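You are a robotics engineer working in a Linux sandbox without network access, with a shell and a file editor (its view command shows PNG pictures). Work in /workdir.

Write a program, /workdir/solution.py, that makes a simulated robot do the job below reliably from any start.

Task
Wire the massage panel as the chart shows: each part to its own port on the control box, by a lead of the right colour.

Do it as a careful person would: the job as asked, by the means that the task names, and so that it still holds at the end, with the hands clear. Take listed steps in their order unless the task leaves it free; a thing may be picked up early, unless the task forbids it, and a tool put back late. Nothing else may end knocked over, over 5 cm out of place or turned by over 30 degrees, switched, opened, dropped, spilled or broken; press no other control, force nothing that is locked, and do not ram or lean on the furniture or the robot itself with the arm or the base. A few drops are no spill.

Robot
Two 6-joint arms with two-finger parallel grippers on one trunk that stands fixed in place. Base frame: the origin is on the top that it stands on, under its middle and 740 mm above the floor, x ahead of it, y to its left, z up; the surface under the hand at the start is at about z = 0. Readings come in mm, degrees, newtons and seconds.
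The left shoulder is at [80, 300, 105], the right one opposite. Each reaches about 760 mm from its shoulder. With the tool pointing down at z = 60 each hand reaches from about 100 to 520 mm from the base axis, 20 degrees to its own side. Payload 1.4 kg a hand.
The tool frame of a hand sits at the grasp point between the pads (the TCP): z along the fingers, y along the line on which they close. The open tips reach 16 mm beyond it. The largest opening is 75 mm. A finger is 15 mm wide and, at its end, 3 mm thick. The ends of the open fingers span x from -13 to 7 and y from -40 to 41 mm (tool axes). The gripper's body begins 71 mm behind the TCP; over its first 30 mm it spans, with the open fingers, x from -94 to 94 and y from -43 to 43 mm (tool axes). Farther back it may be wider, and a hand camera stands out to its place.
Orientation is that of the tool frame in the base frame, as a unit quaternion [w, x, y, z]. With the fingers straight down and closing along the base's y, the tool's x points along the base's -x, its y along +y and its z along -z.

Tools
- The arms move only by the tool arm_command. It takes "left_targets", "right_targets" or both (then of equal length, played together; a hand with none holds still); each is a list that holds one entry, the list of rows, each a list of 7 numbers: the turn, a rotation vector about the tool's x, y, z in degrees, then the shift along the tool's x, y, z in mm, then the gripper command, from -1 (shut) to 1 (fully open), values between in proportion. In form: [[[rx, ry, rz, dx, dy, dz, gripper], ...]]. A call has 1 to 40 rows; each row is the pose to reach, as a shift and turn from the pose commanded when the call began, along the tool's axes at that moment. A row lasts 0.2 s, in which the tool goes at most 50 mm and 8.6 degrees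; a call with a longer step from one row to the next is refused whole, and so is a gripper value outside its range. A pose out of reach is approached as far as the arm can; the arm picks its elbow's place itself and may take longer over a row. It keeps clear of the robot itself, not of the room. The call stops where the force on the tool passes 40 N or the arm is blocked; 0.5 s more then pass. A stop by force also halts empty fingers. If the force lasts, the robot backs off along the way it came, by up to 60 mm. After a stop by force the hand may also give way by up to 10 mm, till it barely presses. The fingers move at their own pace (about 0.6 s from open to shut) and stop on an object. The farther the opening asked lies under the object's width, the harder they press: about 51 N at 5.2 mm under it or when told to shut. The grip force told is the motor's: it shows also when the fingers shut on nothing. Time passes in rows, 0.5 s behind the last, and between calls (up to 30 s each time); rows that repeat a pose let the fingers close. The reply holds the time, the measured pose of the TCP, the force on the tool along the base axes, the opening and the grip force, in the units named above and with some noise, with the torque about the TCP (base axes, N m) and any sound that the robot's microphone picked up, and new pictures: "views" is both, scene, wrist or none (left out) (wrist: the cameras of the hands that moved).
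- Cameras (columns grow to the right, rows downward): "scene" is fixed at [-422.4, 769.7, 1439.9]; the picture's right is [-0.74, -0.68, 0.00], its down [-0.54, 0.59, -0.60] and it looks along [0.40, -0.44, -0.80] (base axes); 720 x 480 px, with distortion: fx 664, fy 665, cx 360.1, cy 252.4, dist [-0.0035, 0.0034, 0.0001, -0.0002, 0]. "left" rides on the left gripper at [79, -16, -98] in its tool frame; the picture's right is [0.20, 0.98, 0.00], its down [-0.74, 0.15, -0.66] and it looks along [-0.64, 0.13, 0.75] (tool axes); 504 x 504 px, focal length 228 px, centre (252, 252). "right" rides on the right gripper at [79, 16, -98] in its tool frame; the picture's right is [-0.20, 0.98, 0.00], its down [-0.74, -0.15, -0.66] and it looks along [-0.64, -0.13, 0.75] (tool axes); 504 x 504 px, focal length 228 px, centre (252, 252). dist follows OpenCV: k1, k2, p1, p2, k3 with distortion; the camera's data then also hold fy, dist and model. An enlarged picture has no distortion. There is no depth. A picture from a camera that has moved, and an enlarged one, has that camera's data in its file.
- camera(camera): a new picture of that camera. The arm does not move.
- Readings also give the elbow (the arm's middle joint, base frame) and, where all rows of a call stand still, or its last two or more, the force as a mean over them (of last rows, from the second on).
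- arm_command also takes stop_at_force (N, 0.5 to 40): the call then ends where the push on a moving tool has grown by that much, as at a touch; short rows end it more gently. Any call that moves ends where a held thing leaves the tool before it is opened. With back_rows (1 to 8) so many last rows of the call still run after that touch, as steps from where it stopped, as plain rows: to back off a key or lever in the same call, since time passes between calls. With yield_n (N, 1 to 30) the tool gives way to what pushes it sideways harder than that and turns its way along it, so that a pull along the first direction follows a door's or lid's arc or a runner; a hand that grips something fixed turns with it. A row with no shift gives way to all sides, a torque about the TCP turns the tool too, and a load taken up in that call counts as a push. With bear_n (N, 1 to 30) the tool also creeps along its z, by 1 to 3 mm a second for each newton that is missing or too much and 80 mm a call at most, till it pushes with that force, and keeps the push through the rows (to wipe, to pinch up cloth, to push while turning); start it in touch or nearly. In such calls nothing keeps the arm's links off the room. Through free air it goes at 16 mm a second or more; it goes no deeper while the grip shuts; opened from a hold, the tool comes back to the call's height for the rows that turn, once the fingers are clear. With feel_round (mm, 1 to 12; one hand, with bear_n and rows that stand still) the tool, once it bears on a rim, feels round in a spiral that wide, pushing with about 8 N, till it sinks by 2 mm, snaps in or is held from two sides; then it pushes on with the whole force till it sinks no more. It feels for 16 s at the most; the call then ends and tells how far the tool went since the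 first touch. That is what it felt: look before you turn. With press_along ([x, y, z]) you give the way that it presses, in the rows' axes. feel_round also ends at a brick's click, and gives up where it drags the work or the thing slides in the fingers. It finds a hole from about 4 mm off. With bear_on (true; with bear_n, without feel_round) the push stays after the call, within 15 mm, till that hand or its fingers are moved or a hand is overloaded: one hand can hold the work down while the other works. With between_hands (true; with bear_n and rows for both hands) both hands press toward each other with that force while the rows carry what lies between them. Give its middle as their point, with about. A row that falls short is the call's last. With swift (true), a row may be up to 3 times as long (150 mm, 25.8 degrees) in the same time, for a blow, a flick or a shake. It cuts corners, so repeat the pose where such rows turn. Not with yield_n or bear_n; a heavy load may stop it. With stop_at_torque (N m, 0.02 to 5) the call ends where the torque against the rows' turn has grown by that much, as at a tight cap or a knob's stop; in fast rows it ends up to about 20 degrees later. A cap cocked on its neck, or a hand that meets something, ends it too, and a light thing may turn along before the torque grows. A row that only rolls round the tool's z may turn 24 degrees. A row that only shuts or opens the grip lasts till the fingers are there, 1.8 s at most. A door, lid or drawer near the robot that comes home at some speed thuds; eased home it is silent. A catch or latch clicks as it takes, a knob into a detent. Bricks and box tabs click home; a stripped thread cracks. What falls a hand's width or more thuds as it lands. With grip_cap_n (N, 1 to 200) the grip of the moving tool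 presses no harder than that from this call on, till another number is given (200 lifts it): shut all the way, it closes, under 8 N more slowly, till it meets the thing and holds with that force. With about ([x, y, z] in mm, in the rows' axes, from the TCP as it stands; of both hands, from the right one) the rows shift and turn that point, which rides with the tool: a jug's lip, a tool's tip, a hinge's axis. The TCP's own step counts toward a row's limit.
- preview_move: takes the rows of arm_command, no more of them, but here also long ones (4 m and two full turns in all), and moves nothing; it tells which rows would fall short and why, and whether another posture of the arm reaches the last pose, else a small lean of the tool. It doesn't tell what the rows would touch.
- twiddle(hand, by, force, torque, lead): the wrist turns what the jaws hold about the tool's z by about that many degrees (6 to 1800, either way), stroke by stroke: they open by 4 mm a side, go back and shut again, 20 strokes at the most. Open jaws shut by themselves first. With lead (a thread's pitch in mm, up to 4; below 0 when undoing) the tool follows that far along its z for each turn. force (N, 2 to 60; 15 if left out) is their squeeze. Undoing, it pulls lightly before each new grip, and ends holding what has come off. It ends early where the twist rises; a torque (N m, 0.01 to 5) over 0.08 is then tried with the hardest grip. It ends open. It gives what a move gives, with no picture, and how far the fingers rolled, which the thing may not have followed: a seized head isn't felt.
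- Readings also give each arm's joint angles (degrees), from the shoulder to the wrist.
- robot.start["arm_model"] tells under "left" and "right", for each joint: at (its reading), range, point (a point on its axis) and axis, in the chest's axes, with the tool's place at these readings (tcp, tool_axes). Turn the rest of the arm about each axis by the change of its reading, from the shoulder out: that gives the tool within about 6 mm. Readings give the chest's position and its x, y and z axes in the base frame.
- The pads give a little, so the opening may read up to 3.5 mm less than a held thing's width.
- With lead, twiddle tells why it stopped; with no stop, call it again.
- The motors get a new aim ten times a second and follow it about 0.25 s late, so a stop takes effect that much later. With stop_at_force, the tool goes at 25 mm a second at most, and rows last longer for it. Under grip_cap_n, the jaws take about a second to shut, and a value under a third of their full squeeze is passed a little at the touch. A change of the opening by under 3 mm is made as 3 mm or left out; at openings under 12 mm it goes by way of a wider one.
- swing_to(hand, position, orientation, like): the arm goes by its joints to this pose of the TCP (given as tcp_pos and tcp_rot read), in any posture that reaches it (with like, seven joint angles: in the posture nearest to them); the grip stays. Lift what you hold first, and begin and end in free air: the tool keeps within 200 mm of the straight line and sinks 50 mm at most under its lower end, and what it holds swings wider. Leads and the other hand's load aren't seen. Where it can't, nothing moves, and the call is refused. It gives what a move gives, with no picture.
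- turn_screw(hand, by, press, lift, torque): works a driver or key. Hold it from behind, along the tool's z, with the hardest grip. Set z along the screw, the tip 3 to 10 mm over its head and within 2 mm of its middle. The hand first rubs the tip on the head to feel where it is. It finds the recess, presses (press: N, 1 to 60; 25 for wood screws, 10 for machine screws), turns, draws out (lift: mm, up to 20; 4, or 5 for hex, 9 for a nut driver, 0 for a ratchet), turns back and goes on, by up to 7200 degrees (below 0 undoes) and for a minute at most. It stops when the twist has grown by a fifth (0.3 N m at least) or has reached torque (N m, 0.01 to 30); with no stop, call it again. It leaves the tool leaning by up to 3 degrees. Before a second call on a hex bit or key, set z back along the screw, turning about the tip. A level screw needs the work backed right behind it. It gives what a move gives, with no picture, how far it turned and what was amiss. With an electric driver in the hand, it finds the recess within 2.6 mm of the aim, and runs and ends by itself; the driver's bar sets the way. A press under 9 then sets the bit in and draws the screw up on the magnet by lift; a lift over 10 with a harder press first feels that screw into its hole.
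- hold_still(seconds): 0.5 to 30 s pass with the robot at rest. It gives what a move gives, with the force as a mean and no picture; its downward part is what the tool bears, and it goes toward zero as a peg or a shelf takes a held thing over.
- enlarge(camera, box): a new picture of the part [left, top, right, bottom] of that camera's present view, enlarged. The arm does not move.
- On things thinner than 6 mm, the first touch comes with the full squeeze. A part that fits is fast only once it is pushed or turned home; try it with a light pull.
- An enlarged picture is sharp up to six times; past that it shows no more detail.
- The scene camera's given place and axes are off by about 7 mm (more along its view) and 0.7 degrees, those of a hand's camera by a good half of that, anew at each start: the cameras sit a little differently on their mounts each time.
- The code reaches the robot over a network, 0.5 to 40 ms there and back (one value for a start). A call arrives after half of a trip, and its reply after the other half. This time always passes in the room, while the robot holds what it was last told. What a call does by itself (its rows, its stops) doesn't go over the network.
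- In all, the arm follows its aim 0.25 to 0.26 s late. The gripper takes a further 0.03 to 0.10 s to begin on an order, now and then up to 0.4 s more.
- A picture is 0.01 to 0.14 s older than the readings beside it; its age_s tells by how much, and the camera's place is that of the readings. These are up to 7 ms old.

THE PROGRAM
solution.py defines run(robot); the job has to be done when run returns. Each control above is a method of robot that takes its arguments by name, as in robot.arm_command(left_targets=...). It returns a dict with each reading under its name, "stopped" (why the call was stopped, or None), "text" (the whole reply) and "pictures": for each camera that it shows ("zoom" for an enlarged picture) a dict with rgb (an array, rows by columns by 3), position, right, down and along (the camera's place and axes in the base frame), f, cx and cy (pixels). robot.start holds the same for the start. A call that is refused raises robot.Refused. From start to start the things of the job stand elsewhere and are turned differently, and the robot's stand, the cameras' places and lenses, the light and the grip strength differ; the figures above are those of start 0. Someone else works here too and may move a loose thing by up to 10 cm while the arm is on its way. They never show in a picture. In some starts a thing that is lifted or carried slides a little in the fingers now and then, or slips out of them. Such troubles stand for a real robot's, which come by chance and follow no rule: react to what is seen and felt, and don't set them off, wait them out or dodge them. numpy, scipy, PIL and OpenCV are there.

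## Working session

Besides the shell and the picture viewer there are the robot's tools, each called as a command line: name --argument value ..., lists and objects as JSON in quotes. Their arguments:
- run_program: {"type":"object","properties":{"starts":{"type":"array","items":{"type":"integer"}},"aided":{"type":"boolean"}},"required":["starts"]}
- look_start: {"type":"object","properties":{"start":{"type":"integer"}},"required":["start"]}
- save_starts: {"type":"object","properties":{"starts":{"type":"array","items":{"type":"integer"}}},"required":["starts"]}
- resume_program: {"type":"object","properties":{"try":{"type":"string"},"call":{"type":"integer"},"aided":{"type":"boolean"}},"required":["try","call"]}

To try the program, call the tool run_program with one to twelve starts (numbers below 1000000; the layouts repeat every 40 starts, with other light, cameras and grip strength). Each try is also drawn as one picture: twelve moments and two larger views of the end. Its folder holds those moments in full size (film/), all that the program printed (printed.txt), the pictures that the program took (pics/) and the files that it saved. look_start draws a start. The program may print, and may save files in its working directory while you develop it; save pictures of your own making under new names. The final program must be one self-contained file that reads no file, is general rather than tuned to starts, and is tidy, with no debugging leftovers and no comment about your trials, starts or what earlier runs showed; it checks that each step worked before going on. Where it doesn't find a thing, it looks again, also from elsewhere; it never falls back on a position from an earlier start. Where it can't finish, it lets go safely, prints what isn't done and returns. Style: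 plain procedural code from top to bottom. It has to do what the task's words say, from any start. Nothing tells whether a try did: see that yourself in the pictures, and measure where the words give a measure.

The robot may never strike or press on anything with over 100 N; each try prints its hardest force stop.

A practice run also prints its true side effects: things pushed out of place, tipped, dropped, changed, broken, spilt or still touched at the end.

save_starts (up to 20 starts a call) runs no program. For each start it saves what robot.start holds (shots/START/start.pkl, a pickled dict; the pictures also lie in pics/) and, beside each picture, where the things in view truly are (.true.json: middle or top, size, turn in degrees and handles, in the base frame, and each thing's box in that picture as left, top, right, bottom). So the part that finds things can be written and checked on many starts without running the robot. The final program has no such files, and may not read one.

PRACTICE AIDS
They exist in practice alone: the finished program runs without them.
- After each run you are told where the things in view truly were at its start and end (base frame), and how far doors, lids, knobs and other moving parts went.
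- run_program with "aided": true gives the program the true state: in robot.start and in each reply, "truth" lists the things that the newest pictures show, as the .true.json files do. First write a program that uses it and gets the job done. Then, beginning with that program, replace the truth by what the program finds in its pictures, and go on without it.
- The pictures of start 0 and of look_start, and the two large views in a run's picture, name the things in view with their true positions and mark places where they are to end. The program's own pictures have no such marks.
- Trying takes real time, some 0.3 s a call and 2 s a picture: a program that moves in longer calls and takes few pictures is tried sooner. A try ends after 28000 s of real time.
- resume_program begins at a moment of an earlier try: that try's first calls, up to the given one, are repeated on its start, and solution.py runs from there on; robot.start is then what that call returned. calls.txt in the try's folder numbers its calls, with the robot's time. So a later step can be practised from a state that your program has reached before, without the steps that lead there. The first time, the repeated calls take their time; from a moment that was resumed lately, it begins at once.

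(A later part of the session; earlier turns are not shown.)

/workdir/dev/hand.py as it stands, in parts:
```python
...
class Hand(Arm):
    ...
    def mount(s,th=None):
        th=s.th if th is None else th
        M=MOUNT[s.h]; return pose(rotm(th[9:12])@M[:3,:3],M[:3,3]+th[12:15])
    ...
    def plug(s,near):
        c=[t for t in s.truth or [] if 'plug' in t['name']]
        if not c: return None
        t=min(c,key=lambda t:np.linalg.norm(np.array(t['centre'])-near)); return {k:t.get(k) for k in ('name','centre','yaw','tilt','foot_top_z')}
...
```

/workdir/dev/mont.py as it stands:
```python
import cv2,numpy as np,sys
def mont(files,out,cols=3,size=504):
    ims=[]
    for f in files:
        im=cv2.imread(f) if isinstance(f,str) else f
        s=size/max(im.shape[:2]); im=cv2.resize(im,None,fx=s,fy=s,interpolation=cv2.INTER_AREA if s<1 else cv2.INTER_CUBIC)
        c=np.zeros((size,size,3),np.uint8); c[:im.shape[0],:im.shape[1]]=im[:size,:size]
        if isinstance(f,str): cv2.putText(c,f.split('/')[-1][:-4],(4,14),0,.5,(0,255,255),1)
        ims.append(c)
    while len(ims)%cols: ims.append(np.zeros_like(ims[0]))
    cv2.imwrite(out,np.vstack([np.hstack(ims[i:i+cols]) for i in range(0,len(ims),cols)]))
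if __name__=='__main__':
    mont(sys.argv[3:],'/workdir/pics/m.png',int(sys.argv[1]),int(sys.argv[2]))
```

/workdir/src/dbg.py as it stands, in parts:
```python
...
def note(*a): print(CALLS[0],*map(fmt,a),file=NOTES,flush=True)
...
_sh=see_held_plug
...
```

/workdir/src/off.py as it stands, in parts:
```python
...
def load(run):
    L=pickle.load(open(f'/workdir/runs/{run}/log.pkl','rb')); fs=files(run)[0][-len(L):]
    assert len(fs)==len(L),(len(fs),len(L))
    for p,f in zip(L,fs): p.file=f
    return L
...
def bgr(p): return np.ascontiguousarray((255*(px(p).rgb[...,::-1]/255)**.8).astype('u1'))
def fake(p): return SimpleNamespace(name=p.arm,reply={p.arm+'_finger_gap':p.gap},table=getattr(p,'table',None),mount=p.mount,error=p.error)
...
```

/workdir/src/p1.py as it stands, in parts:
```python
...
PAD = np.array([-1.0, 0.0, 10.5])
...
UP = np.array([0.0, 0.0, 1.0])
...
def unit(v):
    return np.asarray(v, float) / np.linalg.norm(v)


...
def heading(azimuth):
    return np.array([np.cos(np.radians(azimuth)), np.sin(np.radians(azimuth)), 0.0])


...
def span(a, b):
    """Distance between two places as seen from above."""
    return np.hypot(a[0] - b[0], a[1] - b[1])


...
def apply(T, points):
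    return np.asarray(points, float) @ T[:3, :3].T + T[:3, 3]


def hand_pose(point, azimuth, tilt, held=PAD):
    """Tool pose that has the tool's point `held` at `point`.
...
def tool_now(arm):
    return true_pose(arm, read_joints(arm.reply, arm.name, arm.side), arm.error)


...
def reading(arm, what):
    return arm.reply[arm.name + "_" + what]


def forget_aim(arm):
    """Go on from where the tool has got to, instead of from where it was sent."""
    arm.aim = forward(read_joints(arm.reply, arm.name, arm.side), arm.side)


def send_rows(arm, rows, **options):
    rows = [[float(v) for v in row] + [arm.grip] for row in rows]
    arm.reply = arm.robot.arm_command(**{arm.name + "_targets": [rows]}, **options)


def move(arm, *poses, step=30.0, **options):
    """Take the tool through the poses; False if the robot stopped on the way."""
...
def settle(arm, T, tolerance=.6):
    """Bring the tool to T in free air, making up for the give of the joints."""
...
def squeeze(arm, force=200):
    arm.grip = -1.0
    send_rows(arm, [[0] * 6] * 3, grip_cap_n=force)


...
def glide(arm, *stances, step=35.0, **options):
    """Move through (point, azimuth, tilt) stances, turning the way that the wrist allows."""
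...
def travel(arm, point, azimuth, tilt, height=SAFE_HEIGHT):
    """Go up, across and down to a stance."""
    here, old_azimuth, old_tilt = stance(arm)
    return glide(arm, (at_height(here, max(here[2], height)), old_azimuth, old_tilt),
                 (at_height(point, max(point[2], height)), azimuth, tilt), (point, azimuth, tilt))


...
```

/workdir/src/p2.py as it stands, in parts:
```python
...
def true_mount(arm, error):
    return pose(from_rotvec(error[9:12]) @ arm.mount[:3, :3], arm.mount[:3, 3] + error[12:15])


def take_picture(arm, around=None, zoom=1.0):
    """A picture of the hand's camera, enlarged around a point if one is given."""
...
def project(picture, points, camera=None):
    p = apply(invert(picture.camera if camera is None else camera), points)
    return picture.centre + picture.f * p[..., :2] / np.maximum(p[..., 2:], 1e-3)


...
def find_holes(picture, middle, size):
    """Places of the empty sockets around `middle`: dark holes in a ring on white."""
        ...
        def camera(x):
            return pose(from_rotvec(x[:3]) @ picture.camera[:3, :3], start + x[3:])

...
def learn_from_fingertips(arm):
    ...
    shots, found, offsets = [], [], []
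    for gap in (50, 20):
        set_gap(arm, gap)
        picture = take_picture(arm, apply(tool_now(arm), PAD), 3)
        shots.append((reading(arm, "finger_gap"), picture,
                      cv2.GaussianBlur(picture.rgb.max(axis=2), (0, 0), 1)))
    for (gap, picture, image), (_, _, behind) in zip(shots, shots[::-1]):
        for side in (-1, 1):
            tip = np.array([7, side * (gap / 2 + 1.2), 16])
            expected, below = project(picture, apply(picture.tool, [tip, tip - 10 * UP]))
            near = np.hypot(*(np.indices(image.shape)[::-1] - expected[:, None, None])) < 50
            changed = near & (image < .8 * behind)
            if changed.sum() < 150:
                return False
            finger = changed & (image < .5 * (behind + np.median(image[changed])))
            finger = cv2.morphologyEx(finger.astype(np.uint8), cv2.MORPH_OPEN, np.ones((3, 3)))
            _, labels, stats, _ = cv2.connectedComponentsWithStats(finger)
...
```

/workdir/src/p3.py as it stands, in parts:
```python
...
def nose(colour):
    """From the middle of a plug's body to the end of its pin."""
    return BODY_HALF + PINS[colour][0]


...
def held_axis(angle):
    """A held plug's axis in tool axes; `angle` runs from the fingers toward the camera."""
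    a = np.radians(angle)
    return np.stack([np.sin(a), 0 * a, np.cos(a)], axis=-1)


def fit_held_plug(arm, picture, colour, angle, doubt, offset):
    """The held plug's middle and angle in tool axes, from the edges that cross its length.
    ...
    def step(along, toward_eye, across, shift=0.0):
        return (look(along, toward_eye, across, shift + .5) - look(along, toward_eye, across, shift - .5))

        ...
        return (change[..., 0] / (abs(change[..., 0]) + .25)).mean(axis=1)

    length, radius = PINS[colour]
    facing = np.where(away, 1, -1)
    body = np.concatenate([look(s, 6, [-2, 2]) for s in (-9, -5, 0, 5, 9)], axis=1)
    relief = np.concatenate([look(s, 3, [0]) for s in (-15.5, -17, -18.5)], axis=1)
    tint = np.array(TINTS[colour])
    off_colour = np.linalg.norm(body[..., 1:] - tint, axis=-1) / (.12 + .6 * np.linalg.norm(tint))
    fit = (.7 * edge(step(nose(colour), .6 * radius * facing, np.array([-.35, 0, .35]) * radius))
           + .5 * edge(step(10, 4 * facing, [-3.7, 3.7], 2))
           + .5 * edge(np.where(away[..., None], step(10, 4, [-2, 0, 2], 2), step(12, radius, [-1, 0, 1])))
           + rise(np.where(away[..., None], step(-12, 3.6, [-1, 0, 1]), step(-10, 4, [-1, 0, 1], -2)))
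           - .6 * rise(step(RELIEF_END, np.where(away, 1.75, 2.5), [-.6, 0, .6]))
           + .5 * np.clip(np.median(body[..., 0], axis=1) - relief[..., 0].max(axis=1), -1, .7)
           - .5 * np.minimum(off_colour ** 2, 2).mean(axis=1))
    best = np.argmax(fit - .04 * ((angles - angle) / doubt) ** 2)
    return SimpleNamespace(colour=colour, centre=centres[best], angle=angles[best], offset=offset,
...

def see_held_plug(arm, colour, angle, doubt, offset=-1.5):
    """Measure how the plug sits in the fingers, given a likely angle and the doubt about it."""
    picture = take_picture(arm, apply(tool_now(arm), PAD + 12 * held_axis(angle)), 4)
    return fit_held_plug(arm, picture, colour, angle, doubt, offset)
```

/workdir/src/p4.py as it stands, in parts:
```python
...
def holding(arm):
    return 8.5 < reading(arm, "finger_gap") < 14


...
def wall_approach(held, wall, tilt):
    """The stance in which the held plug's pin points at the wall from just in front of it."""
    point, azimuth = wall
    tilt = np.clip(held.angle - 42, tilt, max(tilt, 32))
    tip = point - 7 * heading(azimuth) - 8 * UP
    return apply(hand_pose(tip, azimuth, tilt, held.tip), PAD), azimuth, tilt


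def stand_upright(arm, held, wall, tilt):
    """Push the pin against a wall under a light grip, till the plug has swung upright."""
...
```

```bash
cd /workdir/src; cat p4.py; cat dbg.py; cat mk; cat v.py; cat off.py
```

```text
# ---------------------------------------------------------------- planning

def spare(job, arm, point, azimuth, tilt, room=8):
    """True if the arm can stand there, and a little higher, with room around the hand."""
    T = hand_pose(point, azimuth, tilt)
    higher = hand_pose(point + 18 * UP, azimuth, tilt)
    return min(reach(arm, T), reach(arm, higher)) > 2 and clearance(job, T) > room


def grip_point(plug):
    return plug.centre - 5 * plug_axis(plug.azimuth, plug.pitch)


def plan_pick(job, arm, plug, azimuth):
    """The tilt at which the arm can take the plug with its camera toward `azimuth`, or None."""
    liked = -15 + .7 * max(plug.pitch, 0)
    for tilt in sorted(range(-25, 30, 5), key=lambda tilt: abs(tilt - liked)):
        if spare(job, arm, grip_point(plug) + 2 * UP, azimuth, tilt):
            return tilt
    return None


def plan_insertion(job, arm, socket, liked):
    """(cost, azimuth, tilt) for plugging in, the camera as nearly toward `liked` as it can be."""
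    options = sorted((abs(swing) + 3 * (tilt - 17), liked + swing, tilt)
                     for swing in range(-170, 180, 10) for tilt in range(17, 42, 4))
    return next((o for o in options if spare(job, arm, socket + 16 * UP, o[1], o[2], 15)), None)


def plan_wall(job, arm, walls, tilt):
    """The first of the (point, azimuth) walls at which the arm can stand a plug upright."""
    for point, azimuth in walls:
        inward = heading(azimuth)
        if (spare(job, arm, point + 6 * inward + 12 * UP, azimuth, tilt)
                and spare(job, arm, point - 28 * inward + 10 * UP, azimuth, max(tilt, 30))):
            return point, azimuth
    return None


def box_walls(side):
    return [(np.array([-7, 66 * side, SOCKET_TOP]), -90 * side + swing)
            for swing in (0, 10, -10, 20, -20, 28, -28)]


def motor_walls(port, socket, azimuth):
    """Places on the motors' sides within the lead's reach, the handiest first."""
    walls = [(motor - MOTOR_RADIUS * heading(a), a) for motor in MOTORS for a in range(0, 360, 15)]
    return sorted((wall for wall in walls if span(wall[0], port) < 190),
                  key=lambda wall: span(wall[0], socket) + .5 * abs(wrap(wall[1] - azimuth))
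                  + .5 * abs(wrap(wall[1] - azimuth_of(wall[0] - port))))


def plan_second_end(job, plug, port, socket):
    """How to bring the free end of a lead that is in `port` to the part's socket."""
    plans = []
    for arm in job.arms:
        pick = plan_pick(job, arm, plug, plug.azimuth)
        fitting = pick is not None and plan_insertion(job, arm, socket, azimuth_of(socket - port))
        wall = fitting and plan_wall(job, arm, motor_walls(port, socket, plug.azimuth), fitting[2])
        if wall:
            plans.append(SimpleNamespace(arm=arm, pick=pick, wall=wall, azimuth=fitting[1], tilt=fitting[2],
                                         cost=.5 * fitting[0] + 2 * max(pick, 0)))
    return min(plans, key=lambda plan: plan.cost, default=None)


def ways_to_start(job, port, socket):
    """For each arm and each side that the free end may be laid to: how to plug into the port."""
    ways = []
    for side in (-1, 1):
        spot = at_height(port + [0, 200 * side, 0], 15)
        then = plan_second_end(job, SimpleNamespace(centre=spot, azimuth=90 * side, pitch=15), port, socket)
        for arm in job.arms:
            fitting = then and plan_insertion(job, arm, port, -90 * side)
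            wall = fitting and plan_wall(job, arm, box_walls(side), fitting[2])
            if wall:
                ways.append(SimpleNamespace(arm=arm, side=side, spot=spot, wall=wall, azimuth=fitting[1],
                                            tilt=fitting[2], cost=fitting[0] + then.cost + .5 * span(spot, socket)))
    return sorted(ways, key=lambda way: way.cost)


# ---------------------------------------------------------------- looking for plugs

def look_for(job, colour, place, pitch=0, radius=150, azimuth=None):
    """Look at a place from the nearest arm, and list the plugs of that colour lying there."""
    arm = min(job.arms, key=lambda arm: span(base_of(arm), place))
    take_turn(job, arm)
    if azimuth is None:
        azimuth = azimuth_of(base_of(arm) - place)
    if abs(reading(arm, "finger_gap") - 28) > 4:
        set_gap(arm, 28)
    for tilt in range(-20, 45, 5):
        point = viewing_point(arm, place, 280, azimuth, tilt)
        if reach(arm, hand_pose(point, azimuth, tilt)) > 2:
            break
    travel(arm, point, azimuth, tilt)
    return find_plugs(arm, take_picture(arm, place, 1.4), colour, place, radius, pitch)


# ---------------------------------------------------------------- handling a plug

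def holding(arm):
    return 8.5 < reading(arm, "finger_gap") < 14


def pick(job, arm, plug, colour, tilt):
    """Look at the plug from close by, take it by its body and lift it."""
    take_turn(job, arm)
    set_gap(arm, 28)
    for glance in range(3):
        above = grip_point(plug) - 10 * heading(plug.azimuth) + 40 * UP
        (glide if glance else travel)(arm, *([(above, plug.azimuth, tilt)] if glance else (above, plug.azimuth, tilt)))
        seen = find_plugs(arm, take_picture(arm, plug.centre, 2.5), colour, plug.centre, 45, plug.pitch)
        seen = [p for p in seen if span(p.centre, plug.centre) < 25]
        if not seen:
            return None
        before, plug = plug, min(seen, key=lambda p: span(p.centre, plug.centre))
        if span(before.centre, plug.centre) < 10 and abs(wrap(before.azimuth - plug.azimuth)) < 15:
            break
    point = grip_point(plug)
    note('pick',plug,tilt)
    glide(arm, (point + 22 * UP, plug.azimuth, tilt))
    settle(arm, hand_pose(point + 7 * UP, plug.azimuth, tilt), 1)
    move(arm, hand_pose(point - 2.5 * UP, plug.azimuth, tilt), step=5)
    point[2] = stance(arm)[0][2] + 1.2
    note('  probe',stance(arm)[0]-grip_point(plug),reading(arm,'wrist_force'))
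    move(arm, hand_pose(point, plug.azimuth, tilt))
    squeeze(arm)
    note('  gap',reading(arm,'finger_gap'),reading(arm,'finger_force'))
    gripped = holding(arm)
    if not gripped:
        set_gap(arm, 28)
    glide(arm, (point + 45 * UP - 10 * heading(plug.azimuth), plug.azimuth, tilt), step=15)
    return see_held_plug(arm, colour, 90 - plug.pitch + tilt) if gripped and holding(arm) else None


def wall_approach(held, wall, tilt):
    """The stance in which the held plug's pin points at the wall from just in front of it."""
    point, azimuth = wall
    tilt = np.clip(held.angle - 42, tilt, max(tilt, 32))
    tip = point - 7 * heading(azimuth) - 8 * UP
    return apply(hand_pose(tip, azimuth, tilt, held.tip), PAD), azimuth, tilt


def stand_upright(arm, held, wall, tilt):
    """Push the pin against a wall under a light grip, till the plug has swung upright."""
    point, azimuth = wall
    inward = heading(azimuth)
    start, _, first_tilt = wall_approach(held, wall, tilt)
    glide(arm, (start + 25 * UP, azimuth, first_tilt), (start, azimuth, first_tilt), step=15)
    squeeze(arm, 6)
    note('  light',reading(arm,'finger_gap'),reading(arm,'finger_force'))
    hinge = held.centre - held.ahead * held_axis(held.angle)
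    goal = point - 5 * inward + (held.ahead + nose(held.colour) - 7 - PINS[held.colour][0]) * UP
    lead = 6.0
    for _ in range(4):
        move(arm, hand_pose(goal + lead * inward, azimuth, tilt, hinge), step=4)
        short = (goal - apply(tool_now(arm), hinge)) @ inward
        note('  push',lead,apply(tool_now(arm), hinge)-goal,reading(arm,'wrist_force'))
        if short < 1 or lead > 17:
            break
        lead = min(lead + short + 1, 18)
    squeeze(arm)
    move(arm, hand_pose(goal - 10 * inward, azimuth, tilt, hinge),
         hand_pose(goal - 10 * inward + 35 * UP, azimuth, tilt, hinge), step=10)
    return see_held_plug(arm, held.colour, tilt) if holding(arm) else None


def insert(arm, held, socket, azimuth):
    """Bring the pin over the socket, feel it in and push it home."""
    travel(arm, apply(hand_pose(socket + 9 * UP, azimuth, held.angle, held.tip), PAD), azimuth, held.angle, 108)
    for attempt in range(3):
        settle(arm, hand_pose(socket + 9 * UP, azimuth, held.angle, held.tip), 1.5)
        held = see_held_plug(arm, held.colour, held.angle)
        holes = [h for h in find_holes(held.picture, socket, (50, 50)) if span(h, socket) < 12]
        hole = holes[0] if holes else socket
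        note('  hole',len(holes),hole-socket)
        settle(arm, hand_pose(hole + 2.5 * UP, azimuth, held.angle, held.tip))
        t0=apply(tool_now(arm),held.tip)-hole
        send_rows(arm, [[0] * 6] * 2, bear_n=28, feel_round=3, press_along=held_axis(held.angle).tolist())
        forget_aim(arm)
        note('  feel',t0,apply(tool_now(arm),held.tip)-hole,reading(arm,'wrist_force'),[l for l in arm.reply['text'].split('\n') if not l.startswith(('left','right','chest'))])
        if "snap" in arm.reply["text"]:
            return True
        take_picture(arm,socket,4)
    return False


def let_go(arm):
    """Open the fingers and draw them straight up along the lead."""
    set_gap(arm, 23)
    point, azimuth, tilt = stance(arm)
    glide(arm, (point + 40 * UP, azimuth, tilt), step=12)
    glide(arm, (at_height(point, SAFE_HEIGHT), azimuth, tilt), step=20)


# ---------------------------------------------------------------- the job

HOMES = {"red": [(-170, 290)], "blue": [(-170, -290)], "yellow": [(-190, 140), (-190, -140)],
         "grey": [(-170, 290), (-170, -290)]}


def first_end(job, colour, port, socket):
    ways = ways_to_start(job, port, socket)
    note('ways',[(w.arm.name,w.side,w.azimuth,w.tilt,int(w.cost)) for w in ways])
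    for way in ways:
        for home in sorted(HOMES[colour], key=lambda home: span(home, base_of(way.arm))):
            if span(home, base_of(way.arm)) > 480:
                continue
            plugs = look_for(job, colour, at_height(home, 6))
            for plug in sorted(plugs, key=lambda plug: abs(plug.centre[1])):
                tilt = plan_pick(job, way.arm, plug, plug.azimuth)
                if tilt is None:
                    continue
                arm = way.arm
                held = pick(job, arm, plug, colour, tilt)
                if not held:
                    return None
                point, azimuth, tilt = wall_approach(held, way.wall, way.tilt)
                here = stance(arm)
                outside = point + [0, 40 * way.side, 0]
                glide(arm, (at_height(here[0], 290), here[1], 20), (at_height(outside, 290), azimuth, 20), step=25)
                peek(arm,outside)
                glide(arm, (at_height(outside, 150), azimuth, tilt), (point + 40 * UP, azimuth, tilt), step=20)
                peek(arm,outside)
                held = see_held_plug(arm, colour, held.angle) if holding(arm) else None
                held = held and stand_upright(arm, held, way.wall, way.tilt)
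                if held and insert(arm, held, port, way.azimuth):
                    job.seated.append(port)
                    peek(arm,outside)
                    let_go(arm)
                    peek(arm,outside)
                    return way.spot
                return None


def second_end(job, colour, port, socket, spot):
    plugs = look_for(job, colour, spot, 15, 110, azimuth_of(spot - port))
    note('free',plugs)
    if not plugs:
        return False
    plug = min(plugs, key=lambda plug: span(plug.centre, spot))
    plan = plan_second_end(job, plug, port, socket)
    if not plan:
        return False
    arm = plan.arm
    note('plan',arm.name,plan.pick,plan.wall,plan.azimuth,plan.tilt)
    held = pick(job, arm, plug, colour, plan.pick)
    if not held:
        return False
    point, azimuth, tilt = wall_approach(held, plan.wall, plan.tilt)
    travel(arm, point + 30 * UP, azimuth, tilt, 85)
    held = stand_upright(arm, held, plan.wall, plan.tilt)
    if held and insert(arm, held, socket, plan.azimuth):
        job.seated.append(socket)
        let_go(arm)
        peek(arm,socket)
        return True
    return False


def wire(job):
    for name, (colour, port, socket) in WIRING.items():
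        port, socket = at_height(port, SOCKET_TOP), at_height(socket, SOCKET_TOP)
        if not any(span(port, s) < 1 for s in job.seated):
            checkpoint(job,name)
            job.spot = first_end(job, colour, port, socket)
            if job.spot is None:
                return
        if not any(span(socket, s) < 1 for s in job.seated):
            checkpoint(job,name+' second')
            if not second_end(job, colour, port, socket, job.spot):
                return


def run(robot):
    arms = [new_arm(robot, name) for name in ("left", "right")]
    job = SimpleNamespace(arms=arms, busy=arms[1], seated=[])
    if not find_panel(job):
        print("Not done: the panel was not found.")
        return
    for arm in arms:
        calibrate(job, arm)
    job.arms = [arm for arm in arms if arm.calibrated]
    wire(job)


# ---- development only
import pickle, sys, copy
np.set_printoptions(precision=1, suppress=True, linewidth=170, legacy='1.25')
LOG=[]; TRUTH=[None]; CALLS=[0]; ROBOT=[None]
class Spy:
    def __init__(s,r): s.r=r; s.start=r.start; s.Refused=r.Refused; ROBOT[0]=s
    def __getattr__(s,n):
        f=getattr(s.r,n)
        def g(**k):
            o=f(**k); CALLS[0]+=1
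            if o.get('pictures'): TRUTH[0]=o.get('truth')
            if o.get('stopped'): note('STOP',o['stopped'])
            if 'heard' in o['text'] and 'feel_round' not in k: note([l for l in o['text'].split('\n') if 'heard' in l])
            return o
        return g
NOTES=open('notes.txt','w')
def fmt(a):
    if isinstance(a,SimpleNamespace): return '{'+' '.join(f'{k}={fmt(v)}' for k,v in vars(a).items() if k not in('picture','arm','colour','tip'))+'}'
    if isinstance(a,(list,tuple)): return '['+' '.join(fmt(v) for v in a)+']'
    if isinstance(a,np.ndarray): return '('+' '.join('%.1f'%v for v in a.ravel())+')'
    if isinstance(a,(float,np.floating)): return '%.2f'%a if abs(a)<1.5 else '%.1f'%a
    return str(a)
def note(*a): print(CALLS[0],*map(fmt,a),file=NOTES,flush=True)
_tp=take_picture
def take_picture(arm,*a,**k):
    p=_tp(arm,*a,**k); q=SimpleNamespace(**{x:y for x,y in vars(p).items() if x!='rgb'})
    q.truth=[t for t in TRUTH[0] or [] if 'plug' in t['name']]; q.error=arm.error.copy(); q.arm=arm.name; q.mount=arm.mount; q.table=arm.table; q.call=CALLS[0]; q.gap=reading(arm,'finger_gap')
    q.tag=sys._getframe(1).f_code.co_name; q.by=sys._getframe(2).f_code.co_name; LOG.append(q); pickle.dump(LOG,open('log.pkl','wb'))
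    return p
_sh=see_held_plug
def see_held_plug(arm,colour,angle):
    h=_sh(arm,colour,angle); LOG[-1].held=(colour,angle,h.centre,h.angle); LOG[-1].by=sys._getframe(1).f_code.co_name; pickle.dump(LOG,open('log.pkl','wb'))
    C=np.mean([a.error[6:9] for a in JOB[0].arms],0)*[1,1,0]; P=apply(h.picture.tool,h.centre)
    t=[t for t in LOG[-1].truth if np.linalg.norm(t['centre']+C-P)<25]
    note('  held',h,'tilt %.1f'%np.degrees(np.arccos(-(h.picture.tool[:3,:3]@held_axis(h.angle))[2])),[x.get('tilt') for x in t]); return h
_fp=find_plugs
def find_plugs(arm,picture,colour,middle,radius,pitch):
    o=_fp(arm,picture,colour,middle,radius,pitch); LOG[-1].found=(colour,middle,radius,pitch,o); pickle.dump(LOG,open('log.pkl','wb')); return o
JOB=[None]; PEEK=[]
def peek(arm,P):
    if not PEEKING: return
    if not PEEK: PEEK.append(ROBOT[0].camera(camera='scene')['pictures']['scene'])
    s=PEEK[0]; d=np.array([0,P[1]*.6,110])-arm.error[6:9]-s['position']; z=d@s['along']; u=s['cx']+s['f']*(d@s['right'])/z; v=s['cy']+s['f']*(d@s['down'])/z; h=260*s['f']/z
    ROBOT[0].enlarge(camera='scene',box=[int(max(0,u-h*1.3)),int(max(0,v-h)),int(min(720,u+h*1.3)),int(min(480,v+h))]); SCENES.append(CALLS[0]); pickle.dump(SCENES,open('scenes.pkl','wb'))
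SCENES=[]
def checkpoint(job,name):
    JOB[0]=job; note('=====',name)
    every=list({id(a):a for a in job.arms+[job.busy]}.values())
    for a in every: a.robot=None; a.reply={k:v for k,v in a.reply.items() if k not in('pictures','truth')}; a.lens=dict(a.lens)
    pickle.dump(job,open(f'job{CALLS[0]}.pkl','wb'))
    for a in every: a.robot=ROBOT[0]
_run=run
def run(robot):
    robot=Spy(robot)
    if not RESUME: return _run(robot)
    job=pickle.load(open(f'/workdir/runs/{RESUME[0]}/job{RESUME[1]}.pkl','rb')); CALLS[0]=RESUME[1]
    for a in job.arms+[job.busy]: a.robot=robot
    wire(job)
#!/bin/bash
# mk [peek 0/1] [run call]
cd /workdir/src; cat p1.py p2.py p3.py p4.py dbg.py > ../solution.py
echo "PEEKING=${1:-0}" >> ../solution.py
if [ -n "$2" ]; then echo "RESUME=('$2',$3)"; else echo "RESUME=None"; fi >> ../solution.py
python3 -m py_compile ../solution.py
exec(open('/workdir/src/off.py').read())
# v.py RUN from to cols size [tags]  |  v.py RUN scene from to cols size
run=sys.argv[1]; ims=[]
if sys.argv[2]=='scene':
    a,b,cols,size=map(int,sys.argv[3:7]); S=pickle.load(open(f'/workdir/runs/{run}/scenes.pkl','rb'))
    for c,f in zip(S,files(run)[1][-len(S):]):
        if a<=c<=b:
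            im=cv2.imread(f); im=(255*(im/255.)**.8).astype('u1'); im=cv2.resize(im,(size,int(size*.77)),interpolation=cv2.INTER_AREA); cv2.putText(im,str(c),(4,18),0,.6,(0,255,255),2); ims.append(im)
else:
    a,b,cols,size=map(int,sys.argv[2:6])
    for p in load(run):
        if not a<=p.call<=b or (sys.argv[6:] and p.tag not in sys.argv[6:]): continue
        im=bgr(p)
        if hasattr(p,'held'): draw(im,p,p.held[0],apply(p.tool,p.held[2]),p.tool[:3,:3]@held_axis(p.held[3]))
        if hasattr(p,'found'):
            for q in p.found[4]: draw(im,p,p.found[0],q.centre,plug_axis(q.azimuth,q.pitch))
        im=cv2.resize(im,(size,size),interpolation=cv2.INTER_AREA); cv2.putText(im,f'{p.call} {p.by[:9]}',(4,16),0,.5,(0,255,255),1); ims.append(im)
while len(ims)%cols: ims.append(0*ims[0])
cv2.imwrite('/workdir/pics/m.png',np.vstack([np.hstack(ims[i:i+cols]) for i in range(0,len(ims),cols)]))
import sys,glob,pickle,os
sys.path.insert(0,'/workdir/dev')
from mont import mont
for _f in ('p1','p2','p3','p4'):
    if os.path.exists(f'/workdir/src/{_f}.py'): exec(compile(open(f'/workdir/src/{_f}.py').read(),_f,'exec'))
np.set_printoptions(precision=2, suppress=True, linewidth=170)
def files(run):
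    import json
    fs=sorted((f for f in glob.glob(f'/workdir/runs/{run}/pics/*.png') if '/000_' not in f),key=lambda f:int(f.split('/')[-1].split('_')[0]))
    scene=[f for f in fs if 'scene' in f or cv2.imread(f).shape[:2]!=(504,504)]
    return [f for f in fs if f not in scene],[f for f in scene if 'zoom' in f]
def load(run):
    L=pickle.load(open(f'/workdir/runs/{run}/log.pkl','rb')); fs=files(run)[0][-len(L):]
    assert len(fs)==len(L),(len(fs),len(L))
    for p,f in zip(L,fs): p.file=f
    return L
def px(p):
    p.rgb=cv2.imread(p.file)[...,::-1].astype('f4'); return p
def bgr(p): return np.ascontiguousarray((255*(px(p).rgb[...,::-1]/255)**.8).astype('u1'))
def fake(p): return SimpleNamespace(name=p.arm,reply={p.arm+'_finger_gap':p.gap},table=getattr(p,'table',None),mount=p.mount,error=p.error)
def draw(im,p,colour,c,axis,col=(0,255,0)):
    n=unit(np.cross(axis,c-p.camera[:3,3])); r=PINS[colour][1]; t=nose(colour)
    h=[(t,r*.6),(t-2,r),(12,r),(12,6),(-12,6),(-12,3.6),(-20,2.5)]
    P=[c+s*axis+u*n for s,u in h]+[c+s*axis-u*n for s,u in h[::-1]]
    cv2.polylines(im,[(project(p,np.array(P))*16).astype('i4')],True,col,1,cv2.LINE_AA,4)
```

```bash
cd /workdir; cat runs/019_start14/notes.txt; ls runs/019_start14; ls runs; cat src/t.py
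```

```text
43 ===== HEAT
43 ways [[right 1 -90 17 141] [left 1 -120 17 171] [left -1 90 17 204] [right -1 120 17 234]]
50 pick {centre=(-175.1 258.9 7.1) azimuth=177.5 pitch=-7.2 fit=0.92} -15
53   probe (0.1 0.2 1.5) [6.1 -1.40 14.9]
55   gap 11.1 53.1
57   held {centre=(6.0 0.1 6.8) angle=116.0 ahead=7.9 fit=0.64} tilt 131.2 [90]
64   held {centre=(1.3 1.0 16.1) angle=79.5 ahead=3.3 fit=0.69} tilt 47.4 [44]
66   light 11.8 8.2
67   push 6.0 (-0.5 14.5 0.9) [2.5 4.3 1.20]
68   push 18 (-9.3 -5.1 1.8) [-0.70 3.6 2.6]
71   held {centre=(-3.2 -0.2 13.8) angle=11.8 ahead=2.8 fit=0.49} tilt 4.7 [5]
74   held {centre=(-0.2 0.1 14.7) angle=31.5 ahead=4.0 fit=0.46} tilt 19.6 [9]
74   hole 1 (-1.3 -0.8 0.0)
78   feel (-2.4 -1.4 0.4) (-0.4 -0.1 -2.2) [-1.40 -1.40 9.5] [t: 123.5 the left tool went since the first touch: [0.5, 0.3, 0.1]]
83   held {centre=(-0.6 0.7 14.6) angle=32.6 ahead=3.7 fit=0.56} tilt 6.4 [5]
83   hole 1 (0.4 1.3 0.0)
87   feel (-2.5 -0.6 -2.3) (-1.7 -0.6 -3.0) [0.50 -2.1 11.3] [t: 144.7 the left tool went since the first touch: [0.1, 0.2, -0.9]]
92   held {centre=(-0.8 0.8 14.2) angle=41.5 ahead=2.9 fit=0.56} tilt 10.5 [10]
92   hole 1 (-0.5 0.1 0.0)
96   feel (-2.2 -2.0 -2.1) (-1.7 -1.4 -2.2) [-1.9 -1.8 9.7] [t: 166.0 the left tool went since the first touch: [0.3, 0.5, 0.1]]
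calls.txt
film
film.png
job43.pkl
log.pkl
notes.txt
pics
printed.txt
scenes.pkl
solution.py
002_start1
004_start0
005_start0
006_start5
007_start0
007_start1
007_start4
007_start8
008_start14
009_start14
010_start14
011_start14
012_start14
013_start14
014_start14
015_start14
016_start14
017_start14
018_start19
018_start2
019_start14
exec(open('/workdir/src/off.py').read())
import time
ims=[]
for p in load('019_start14'):
    if p.call<57: continue
    im=bgr(p); a=75 if p.call<66 else 17
    t0=time.time(); h=fit_held_plug(fake(p),p,'red',a,8,-1.5)
    print(p.call,h.centre,h.tip,'%.1f %.1f %.2f'%(h.angle,h.ahead,h.fit),'tilt %.1f'%np.degrees(np.arccos(-(p.tool[:3,:3]@held_axis(h.angle))[2])),[t['tilt'] for t in p.truth if 'red' in t['name']][:1],time.time()-t0)
    draw(im,p,'red',apply(p.tool,h.centre),p.tool[:3,:3]@held_axis(h.angle)); ims.append(im[100:,100:400])
mont(ims[:5],'/workdir/pics/m.png',5,300)
```

```bash
cd /workdir; python3 src/v.py 019_start14 44 200 4 380; ls start0/pics
```

```text
000_left.json
000_left.png
000_right.json
000_right.png
000_scene.json
000_scene.png
```

View /workdir/pics/m.png

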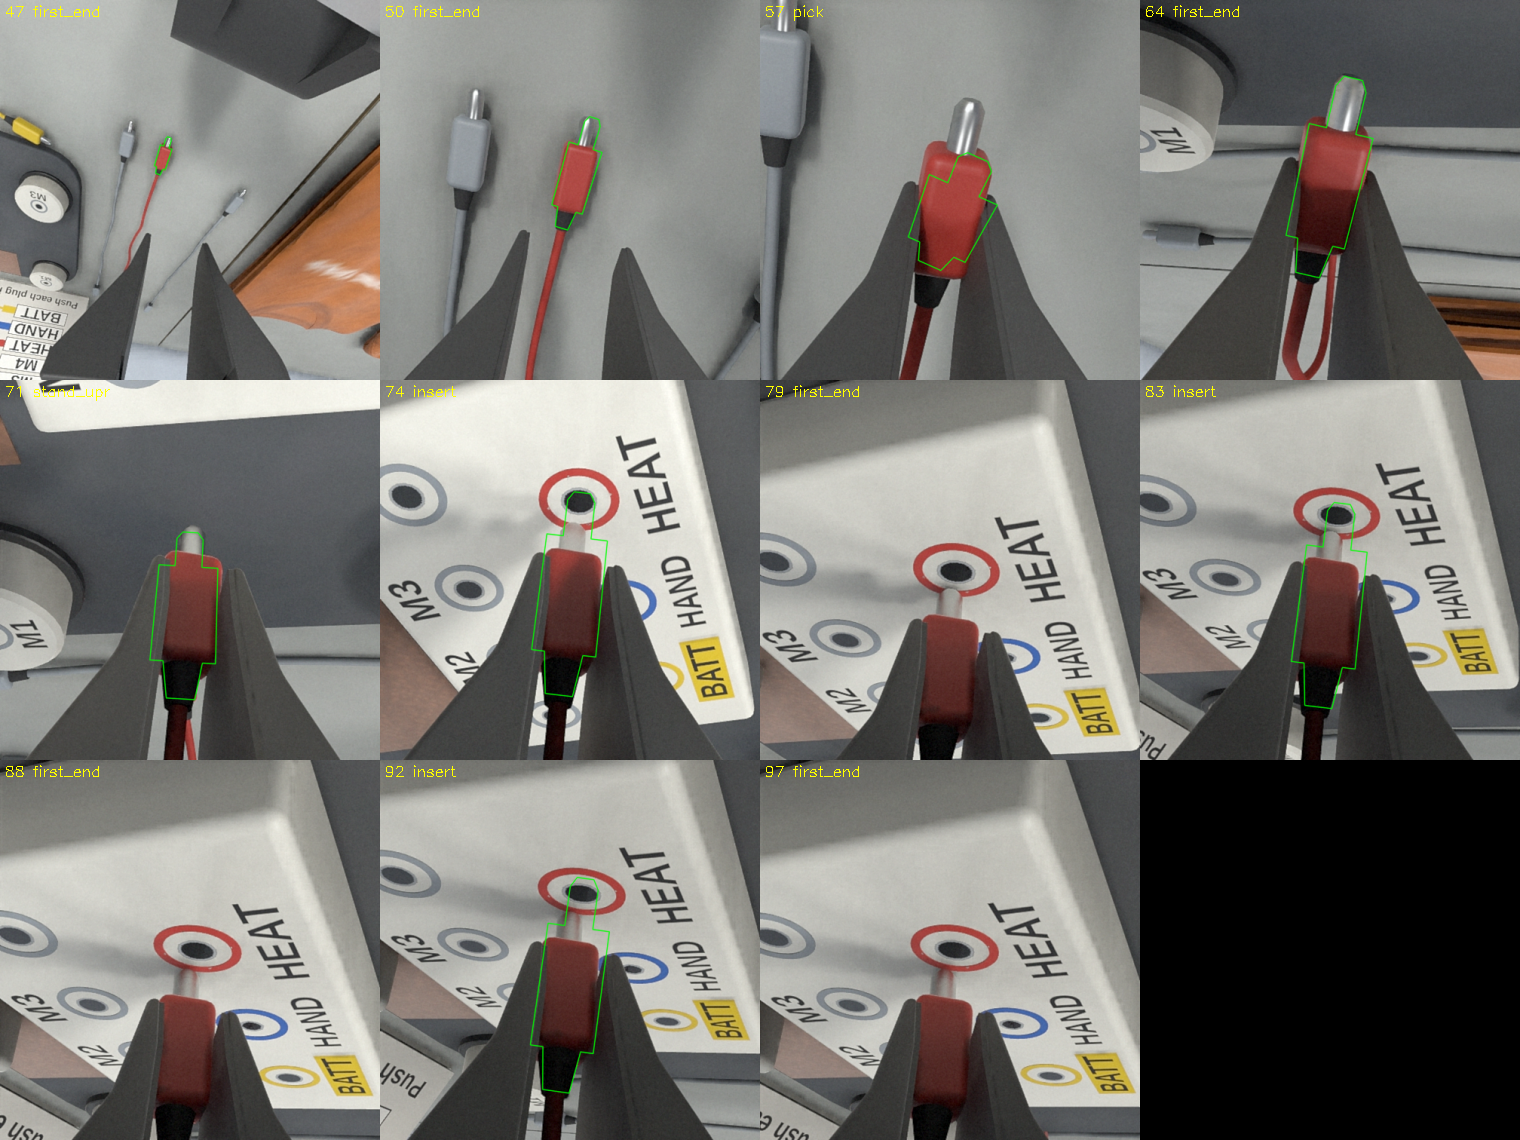

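View /workdir/start0/pics/000_scene.png

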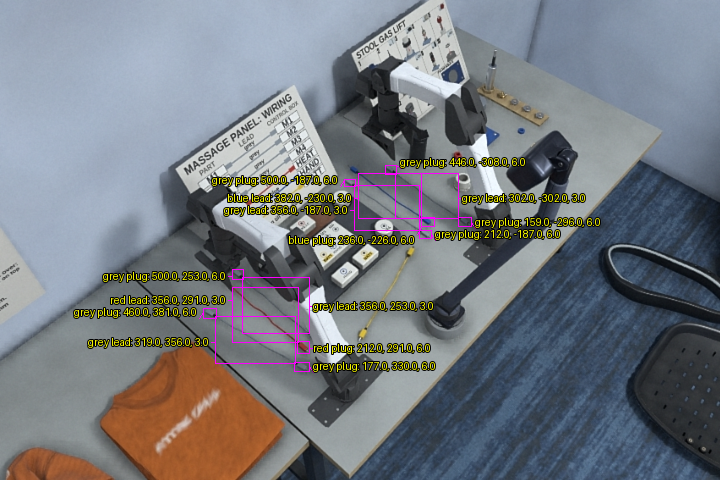

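```bash
cd /workdir; cat > src/t.py <<'E'
exec(open('/workdir/src/off.py').read())
ims=[]
for p in load('019_start14'):
    if p.call not in (57,64,71,88): continue
    im=bgr(p); a=75 if p.call<66 else 17
    h=fit_held_plug(fake(p),p,'red',a,8,-1.5)
    print(p.call,h.centre,h.tip,'%.1f %.1f %.2f'%(h.angle,h.ahead,h.fit),'tilt %.1f'%np.degrees(np.arccos(-(p.tool[:3,:3]@held_axis(h.angle))[2])),[t['tilt'] for t in p.truth if 'red' in t['name']][:1], true_mount(fake(p),p.error)[:3,3], p.f)
    S=2; im=cv2.resize(im,None,fx=S,fy=S,interpolation=cv2.INTER_CUBIC)
    ax=held_axis(h.angle); nr=held_axis(h.angle+90)
    def L(s,t,w,col):
        P=[h.centre+s*ax+t*nr+[0,y,0] for y in(-w,w)]
        q=(project(p,apply(p.tool,np.array(P)))+.5)*S-.5
        cv2.polylines(im,[(q*16).astype('i4')],False,col,1,cv2.LINE_AA,4)
    for s,t,w,c in((22,0,9,(0,255,0)),(12,6,9,(0,255,255)),(12,-6,9,(255,255,0)),(-12,6,9,(0,255,255)),(-12,-6,9,(255,255,0)),(-20,2.5,9,(0,255,0))): L(s,t,w,c)
    c=((project(p,apply(p.tool,h.centre))+.5)*S).astype(int)
    ims.append(im[max(0,c[1]-400):,c[0]-190:c[0]+190][:760])
H=min(i.shape[0] for i in ims)
cv2.imwrite('/workdir/pics/m.png',np.hstack([i[:H] for i in ims]))
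E
python3 src/t.py
```

```text
57 [ 3.69  0.   12.8 ] [25.39  0.   16.39] 80.6 5.0 2.65 tilt 95.7 [90] [ 77.59 -16.31 -90.35] 910.5
64 [ 3.69  0.   12.8 ] [25.39  0.   16.39] 80.6 5.0 2.65 tilt 48.5 [44] [ 77.59 -16.31 -90.35] 910.5
71 [-2.4   0.   11.07] [ 3.14  0.   32.36] 14.6 0.2 2.80 tilt 2.0 [5] [ 77.59 -16.31 -90.35] 910.5
88 [-2.45  0.   10.9 ] [ 3.4   0.   32.11] 15.4 0.0 2.56 tilt 15.9 [10] [ 77.59 -16.31 -90.35] 910.5
```

View /workdir/pics/m.png

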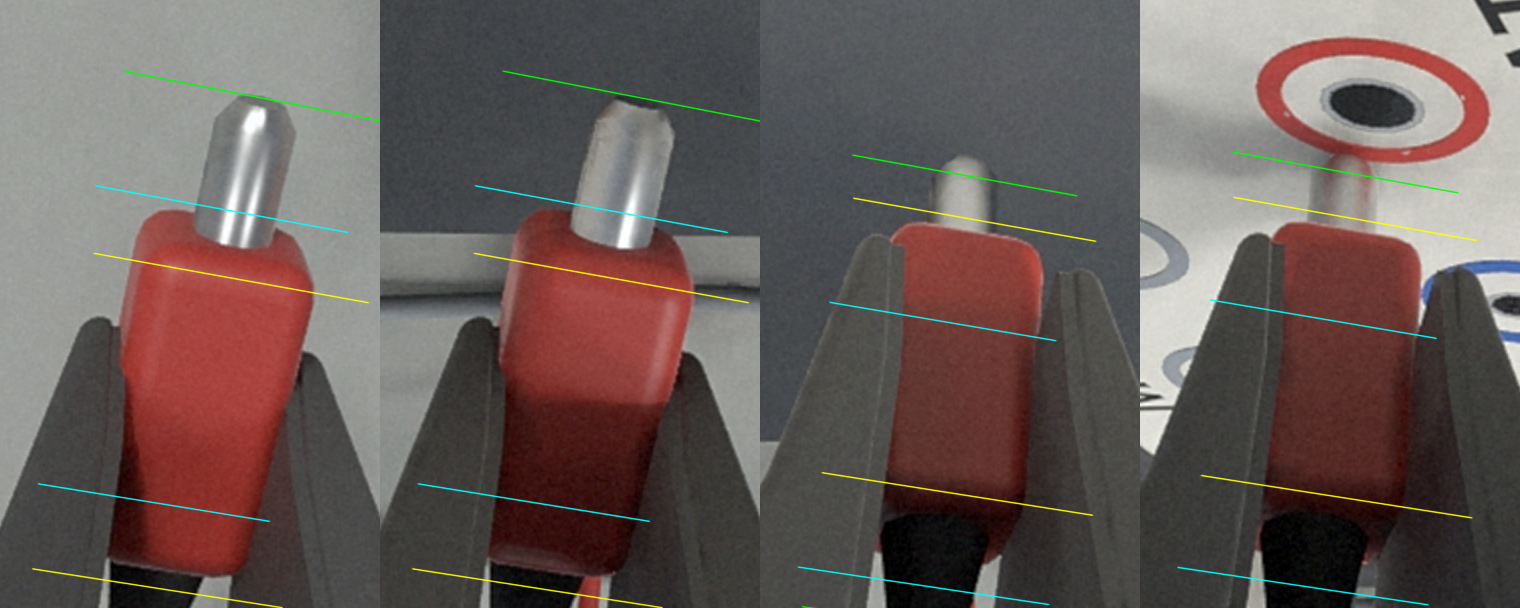

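```bash
cd /workdir; cat > src/t.py <<'E'
exec(open('/workdir/src/off.py').read())
ims=[]
for p in load('019_start14'):
    if p.call not in (57,64,71,88): continue
    im=bgr(p); a=75 if p.call<66 else 21
    h=fit_held_plug(fake(p),p,'red',a,.1,-2.0)
    print(p.call,h.centre,h.tip,'%.1f %.1f %.2f'%(h.angle,h.ahead,h.fit))
    ax=held_axis(h.angle); nr=held_axis(h.angle+90)
    # rectified on the plane through the axis
    s,y=np.mgrid[27:-28:-.07,-12:12:.07]
    P=h.centre+s[...,None]*ax+y[...,None]*np.array([0,1,0])
    q=project(p,apply(p.tool,P)).astype('f4'); r=cv2.remap(im,q,None,cv2.INTER_CUBIC)
    for k in range(-27,27):
        v=int((27-k)/.07); cv2.line(r,(0,v),(25 if k%5==0 else 10,v),(0,255,0),1)
        if k%5==0: cv2.putText(r,str(k),(27,v+4),0,.4,(0,255,255),1)
    cv2.line(r,(int(12/.07),0),(int(12/.07),30),(0,255,0),1)
    ims.append(r)
    eye=true_mount(fake(p),p.error)[:3,3]; print('  eye along,near',(eye-h.centre)@ax,(eye-h.centre)@nr)
cv2.imwrite('/workdir/pics/m.png',np.hstack(ims))
E
python3 src/t.py
```

```text
57 [ 3.31  0.   13.72] [24.57  0.   19.41] 75.0 5.0 2.40
  eye along,near 44.848724414274024 119.7333630921104
64 [ 3.31  0.   13.73] [24.56  0.   19.42] 75.0 5.0 2.47
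  eye along,near 44.807624681642615 119.75075640640941
71 [-2.51  0.   12.15] [ 5.37  0.   32.69] 21.0 1.0 1.99
  eye along,near -67.02439705705676 111.48433268719802
88 [-2.72  0.   11.59] [ 5.15  0.   32.13] 21.0 0.4 2.17
  eye along,near -66.42439705705677 111.48433268719802
```

View /workdir/pics/m.png

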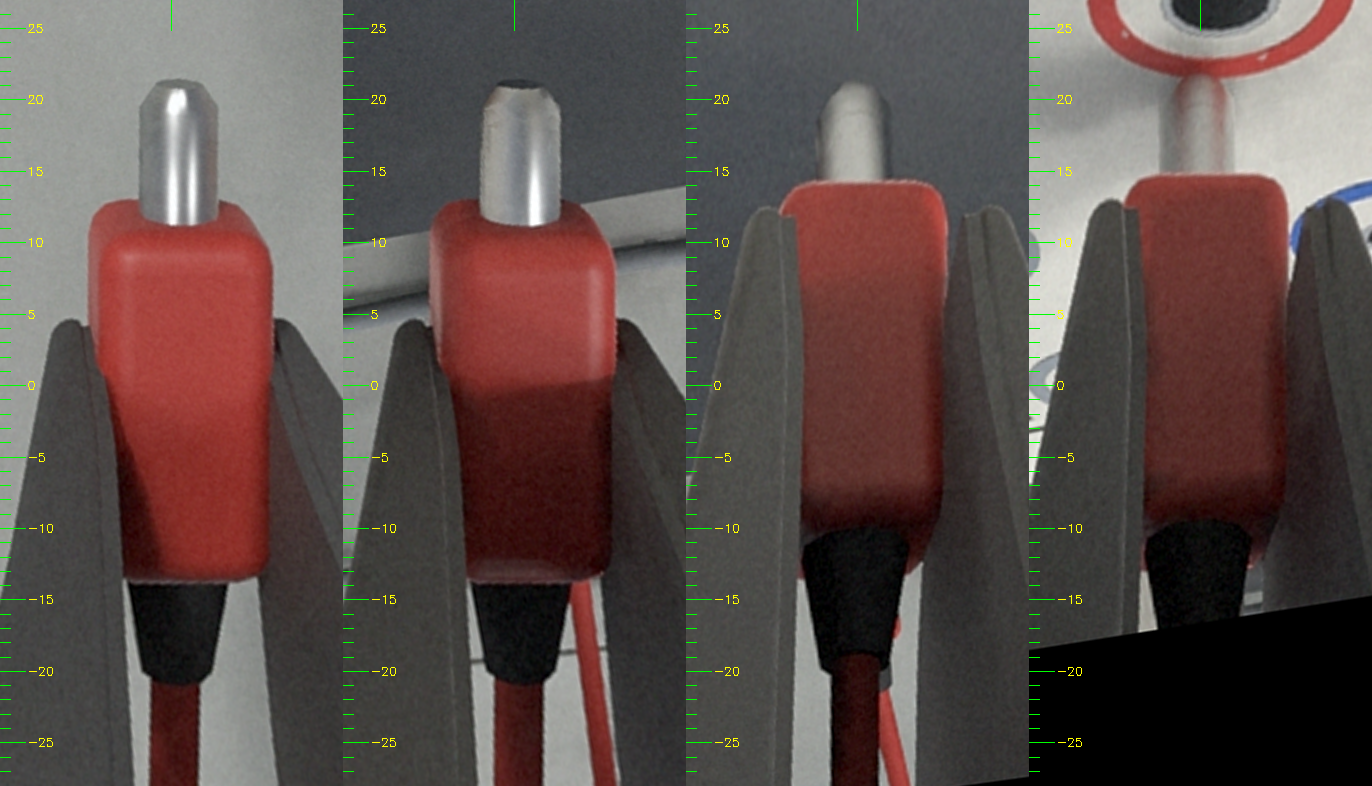

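```bash
cd /workdir; cat > src/t.py <<'E'
exec(open('/workdir/src/off.py').read())
job=None
for run in ('017_start14','018_start2','018_start19','019_start14'):
    for f in glob.glob(f'/workdir/runs/{run}/job*.pkl'):
        j=pickle.load(open(f,'rb'))
        for a in j.arms:
            F=a.fingertips
            if not F: continue
            M=true_mount(a,a.error); out=[]
            for k in (0,2):
                # hit plane z=16
                P=[]
                for tip,ray in F[k:k+2]:
                    d=M[:3,:3]@np.r_[ray,1]; P.append(M[:3,3]+d*(16-M[2,3])/d[2])
                out.append((2*(F[k+1][0][1]-1.2),P[1][1]-P[0][1]))
            (g1,s1),(g2,s2)=out; sc=(g1-g2)/(s1-s2)
            print(run,a.name,np.array(out).ravel(),'scale %.3f offset %.2f'%(sc,(s1*sc-g1)/2),a.mount[:3,3],a.error[12:15])
E
python3 src/t.py; ls runs/018_start2 runs/017_start14
```

```text
019_start14 left [50.   52.08 20.   22.69] scale 1.021 offset 1.58 [ 78.38 -15.85 -97.92] [-0.79 -0.47  7.57]
019_start14 right [50.   51.91 20.   22.69] scale 1.027 offset 1.65 [ 78.64  16.22 -96.22] [0.99 1.27 1.05]
runs/017_start14:
calls.txt
film
film.png
pics
printed.txt
solution.py

runs/018_start2:
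cal.pkl
calls.txt
film
film.png
log.pkl
notes.txt
pics
printed.txt
solution.py
```

```bash
cd /workdir/src; python3 - <<'E'
import re
s=open('p2.py').read()
s=s.replace("gap / 2 + 1.2","gap / 2 + 1.6"); open('p2.py','w').write(s)
s=open('p3.py').read()
s=s.replace("step(nose(colour), .6 * radius * facing,","step(nose(colour) - .3, .5 * radius * facing,")
s=s.replace("def see_held_plug(arm, colour, angle, doubt, offset=-1.5):","def see_held_plug(arm, colour, angle, doubt, offset=-2.0):")
s=s.replace("apply(tool_now(arm), PAD + 12 * held_axis(angle)), 4)","apply(tool_now(arm), PAD + 5 * held_axis(angle)), 3.6)")
open('p3.py','w').write(s)
s=open('p4.py').read()
s=s.replace("see_held_plug(arm, colour, 90 - plug.pitch + tilt)","see_held_plug(arm, colour, 90 - plug.pitch + tilt, 5)")
s=s.replace("see_held_plug(arm, colour, held.angle) if","see_held_plug(arm, colour, held.angle, 8) if")
a=s.index("def stand_upright"); b=s.index("def let_go")
s=s[:a]+'''def stand_upright(arm, held, wall, tilt):
    """Push the pin against a wall under a light grip, till the plug has swung upright."""
    point, azimuth = wall
    inward = heading(azimuth)
    start, _, first_tilt = wall_approach(held, wall, tilt)
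    glide(arm, (start + 25 * UP, azimuth, first_tilt), (start, azimuth, first_tilt), step=15)
    squeeze(arm, 6)
    note('  light',reading(arm,'finger_gap'),reading(arm,'finger_force'))
    hinge = held.centre - held.ahead * held_axis(held.angle)
    goal = point - 6 * inward + max(held.ahead + 4, 8) * UP
    for lead in range(6, 27, 4):
        move(arm, hand_pose(goal + lead * inward, azimuth, tilt, hinge), step=4)
        note('  push',lead,apply(tool_now(arm), hinge)-goal,reading(arm,'wrist_force'))
        if (goal - apply(tool_now(arm), hinge)) @ inward < 1:
            break
    take_picture(arm,apply(tool_now(arm),PAD),3)
    squeeze(arm)
    move(arm, hand_pose(goal - 10 * inward, azimuth, tilt, hinge),
         hand_pose(goal - 10 * inward + 35 * UP, azimuth, tilt, hinge), step=10)
    return see_held_plug(arm, held.colour, tilt + 3, 8) if holding(arm) else None


def insert(arm, held, socket, azimuth):
    """Bring the pin to the socket along the camera's line of sight, feel it in and push it home."""
    travel(arm, apply(hand_pose(socket + 9 * UP, azimuth, held.angle, held.tip), PAD), azimuth, held.angle, 108)
    for attempt in range(3):
        settle(arm, hand_pose(socket + 9 * UP, azimuth, held.angle, held.tip), 1.5)
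        held = see_held_plug(arm, held.colour, held.angle, 4)
        holes = [h for h in find_holes(held.picture, socket, (50, 50)) if span(h, socket) < 12]
        hole = holes[0] if holes else socket
        note('  hole',len(holes),hole-socket)
        sight = unit(apply(held.picture.tool, held.tip) - held.picture.camera[:3, 3])
        settle(arm, hand_pose(hole - 7 * sight, azimuth, held.angle, held.tip))
        t0=apply(tool_now(arm),held.tip)-(hole - 7 * sight)
        move(arm, hand_pose(hole + 3 * sight, azimuth, held.angle, held.tip), step=2)
        note('  at',t0,apply(tool_now(arm),held.tip)-hole,reading(arm,'wrist_force'))
        take_picture(arm,socket,4)
        send_rows(arm, [[0] * 6] * 2, bear_n=28, feel_round=3, press_along=held_axis(held.angle).tolist())
        forget_aim(arm)
        note('  feel',apply(tool_now(arm),held.tip)-hole,reading(arm,'wrist_force'),[l for l in arm.reply['text'].split('\\n') if not l.startswith(('left','right','chest'))])
        if "snap" in arm.reply["text"]:
            return True
        take_picture(arm,socket,4)
    return False


'''+s[b:]
open('p4.py','w').write(s)
s=open('dbg.py').read()
s=s.replace("def see_held_plug(arm,colour,angle):\n    h=_sh(arm,colour,angle);","def see_held_plug(arm,colour,angle,*a):\n    h=_sh(arm,colour,angle,*a);")
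open('dbg.py','w').write(s)
E
./mk 1
```

```text
(no output)
```

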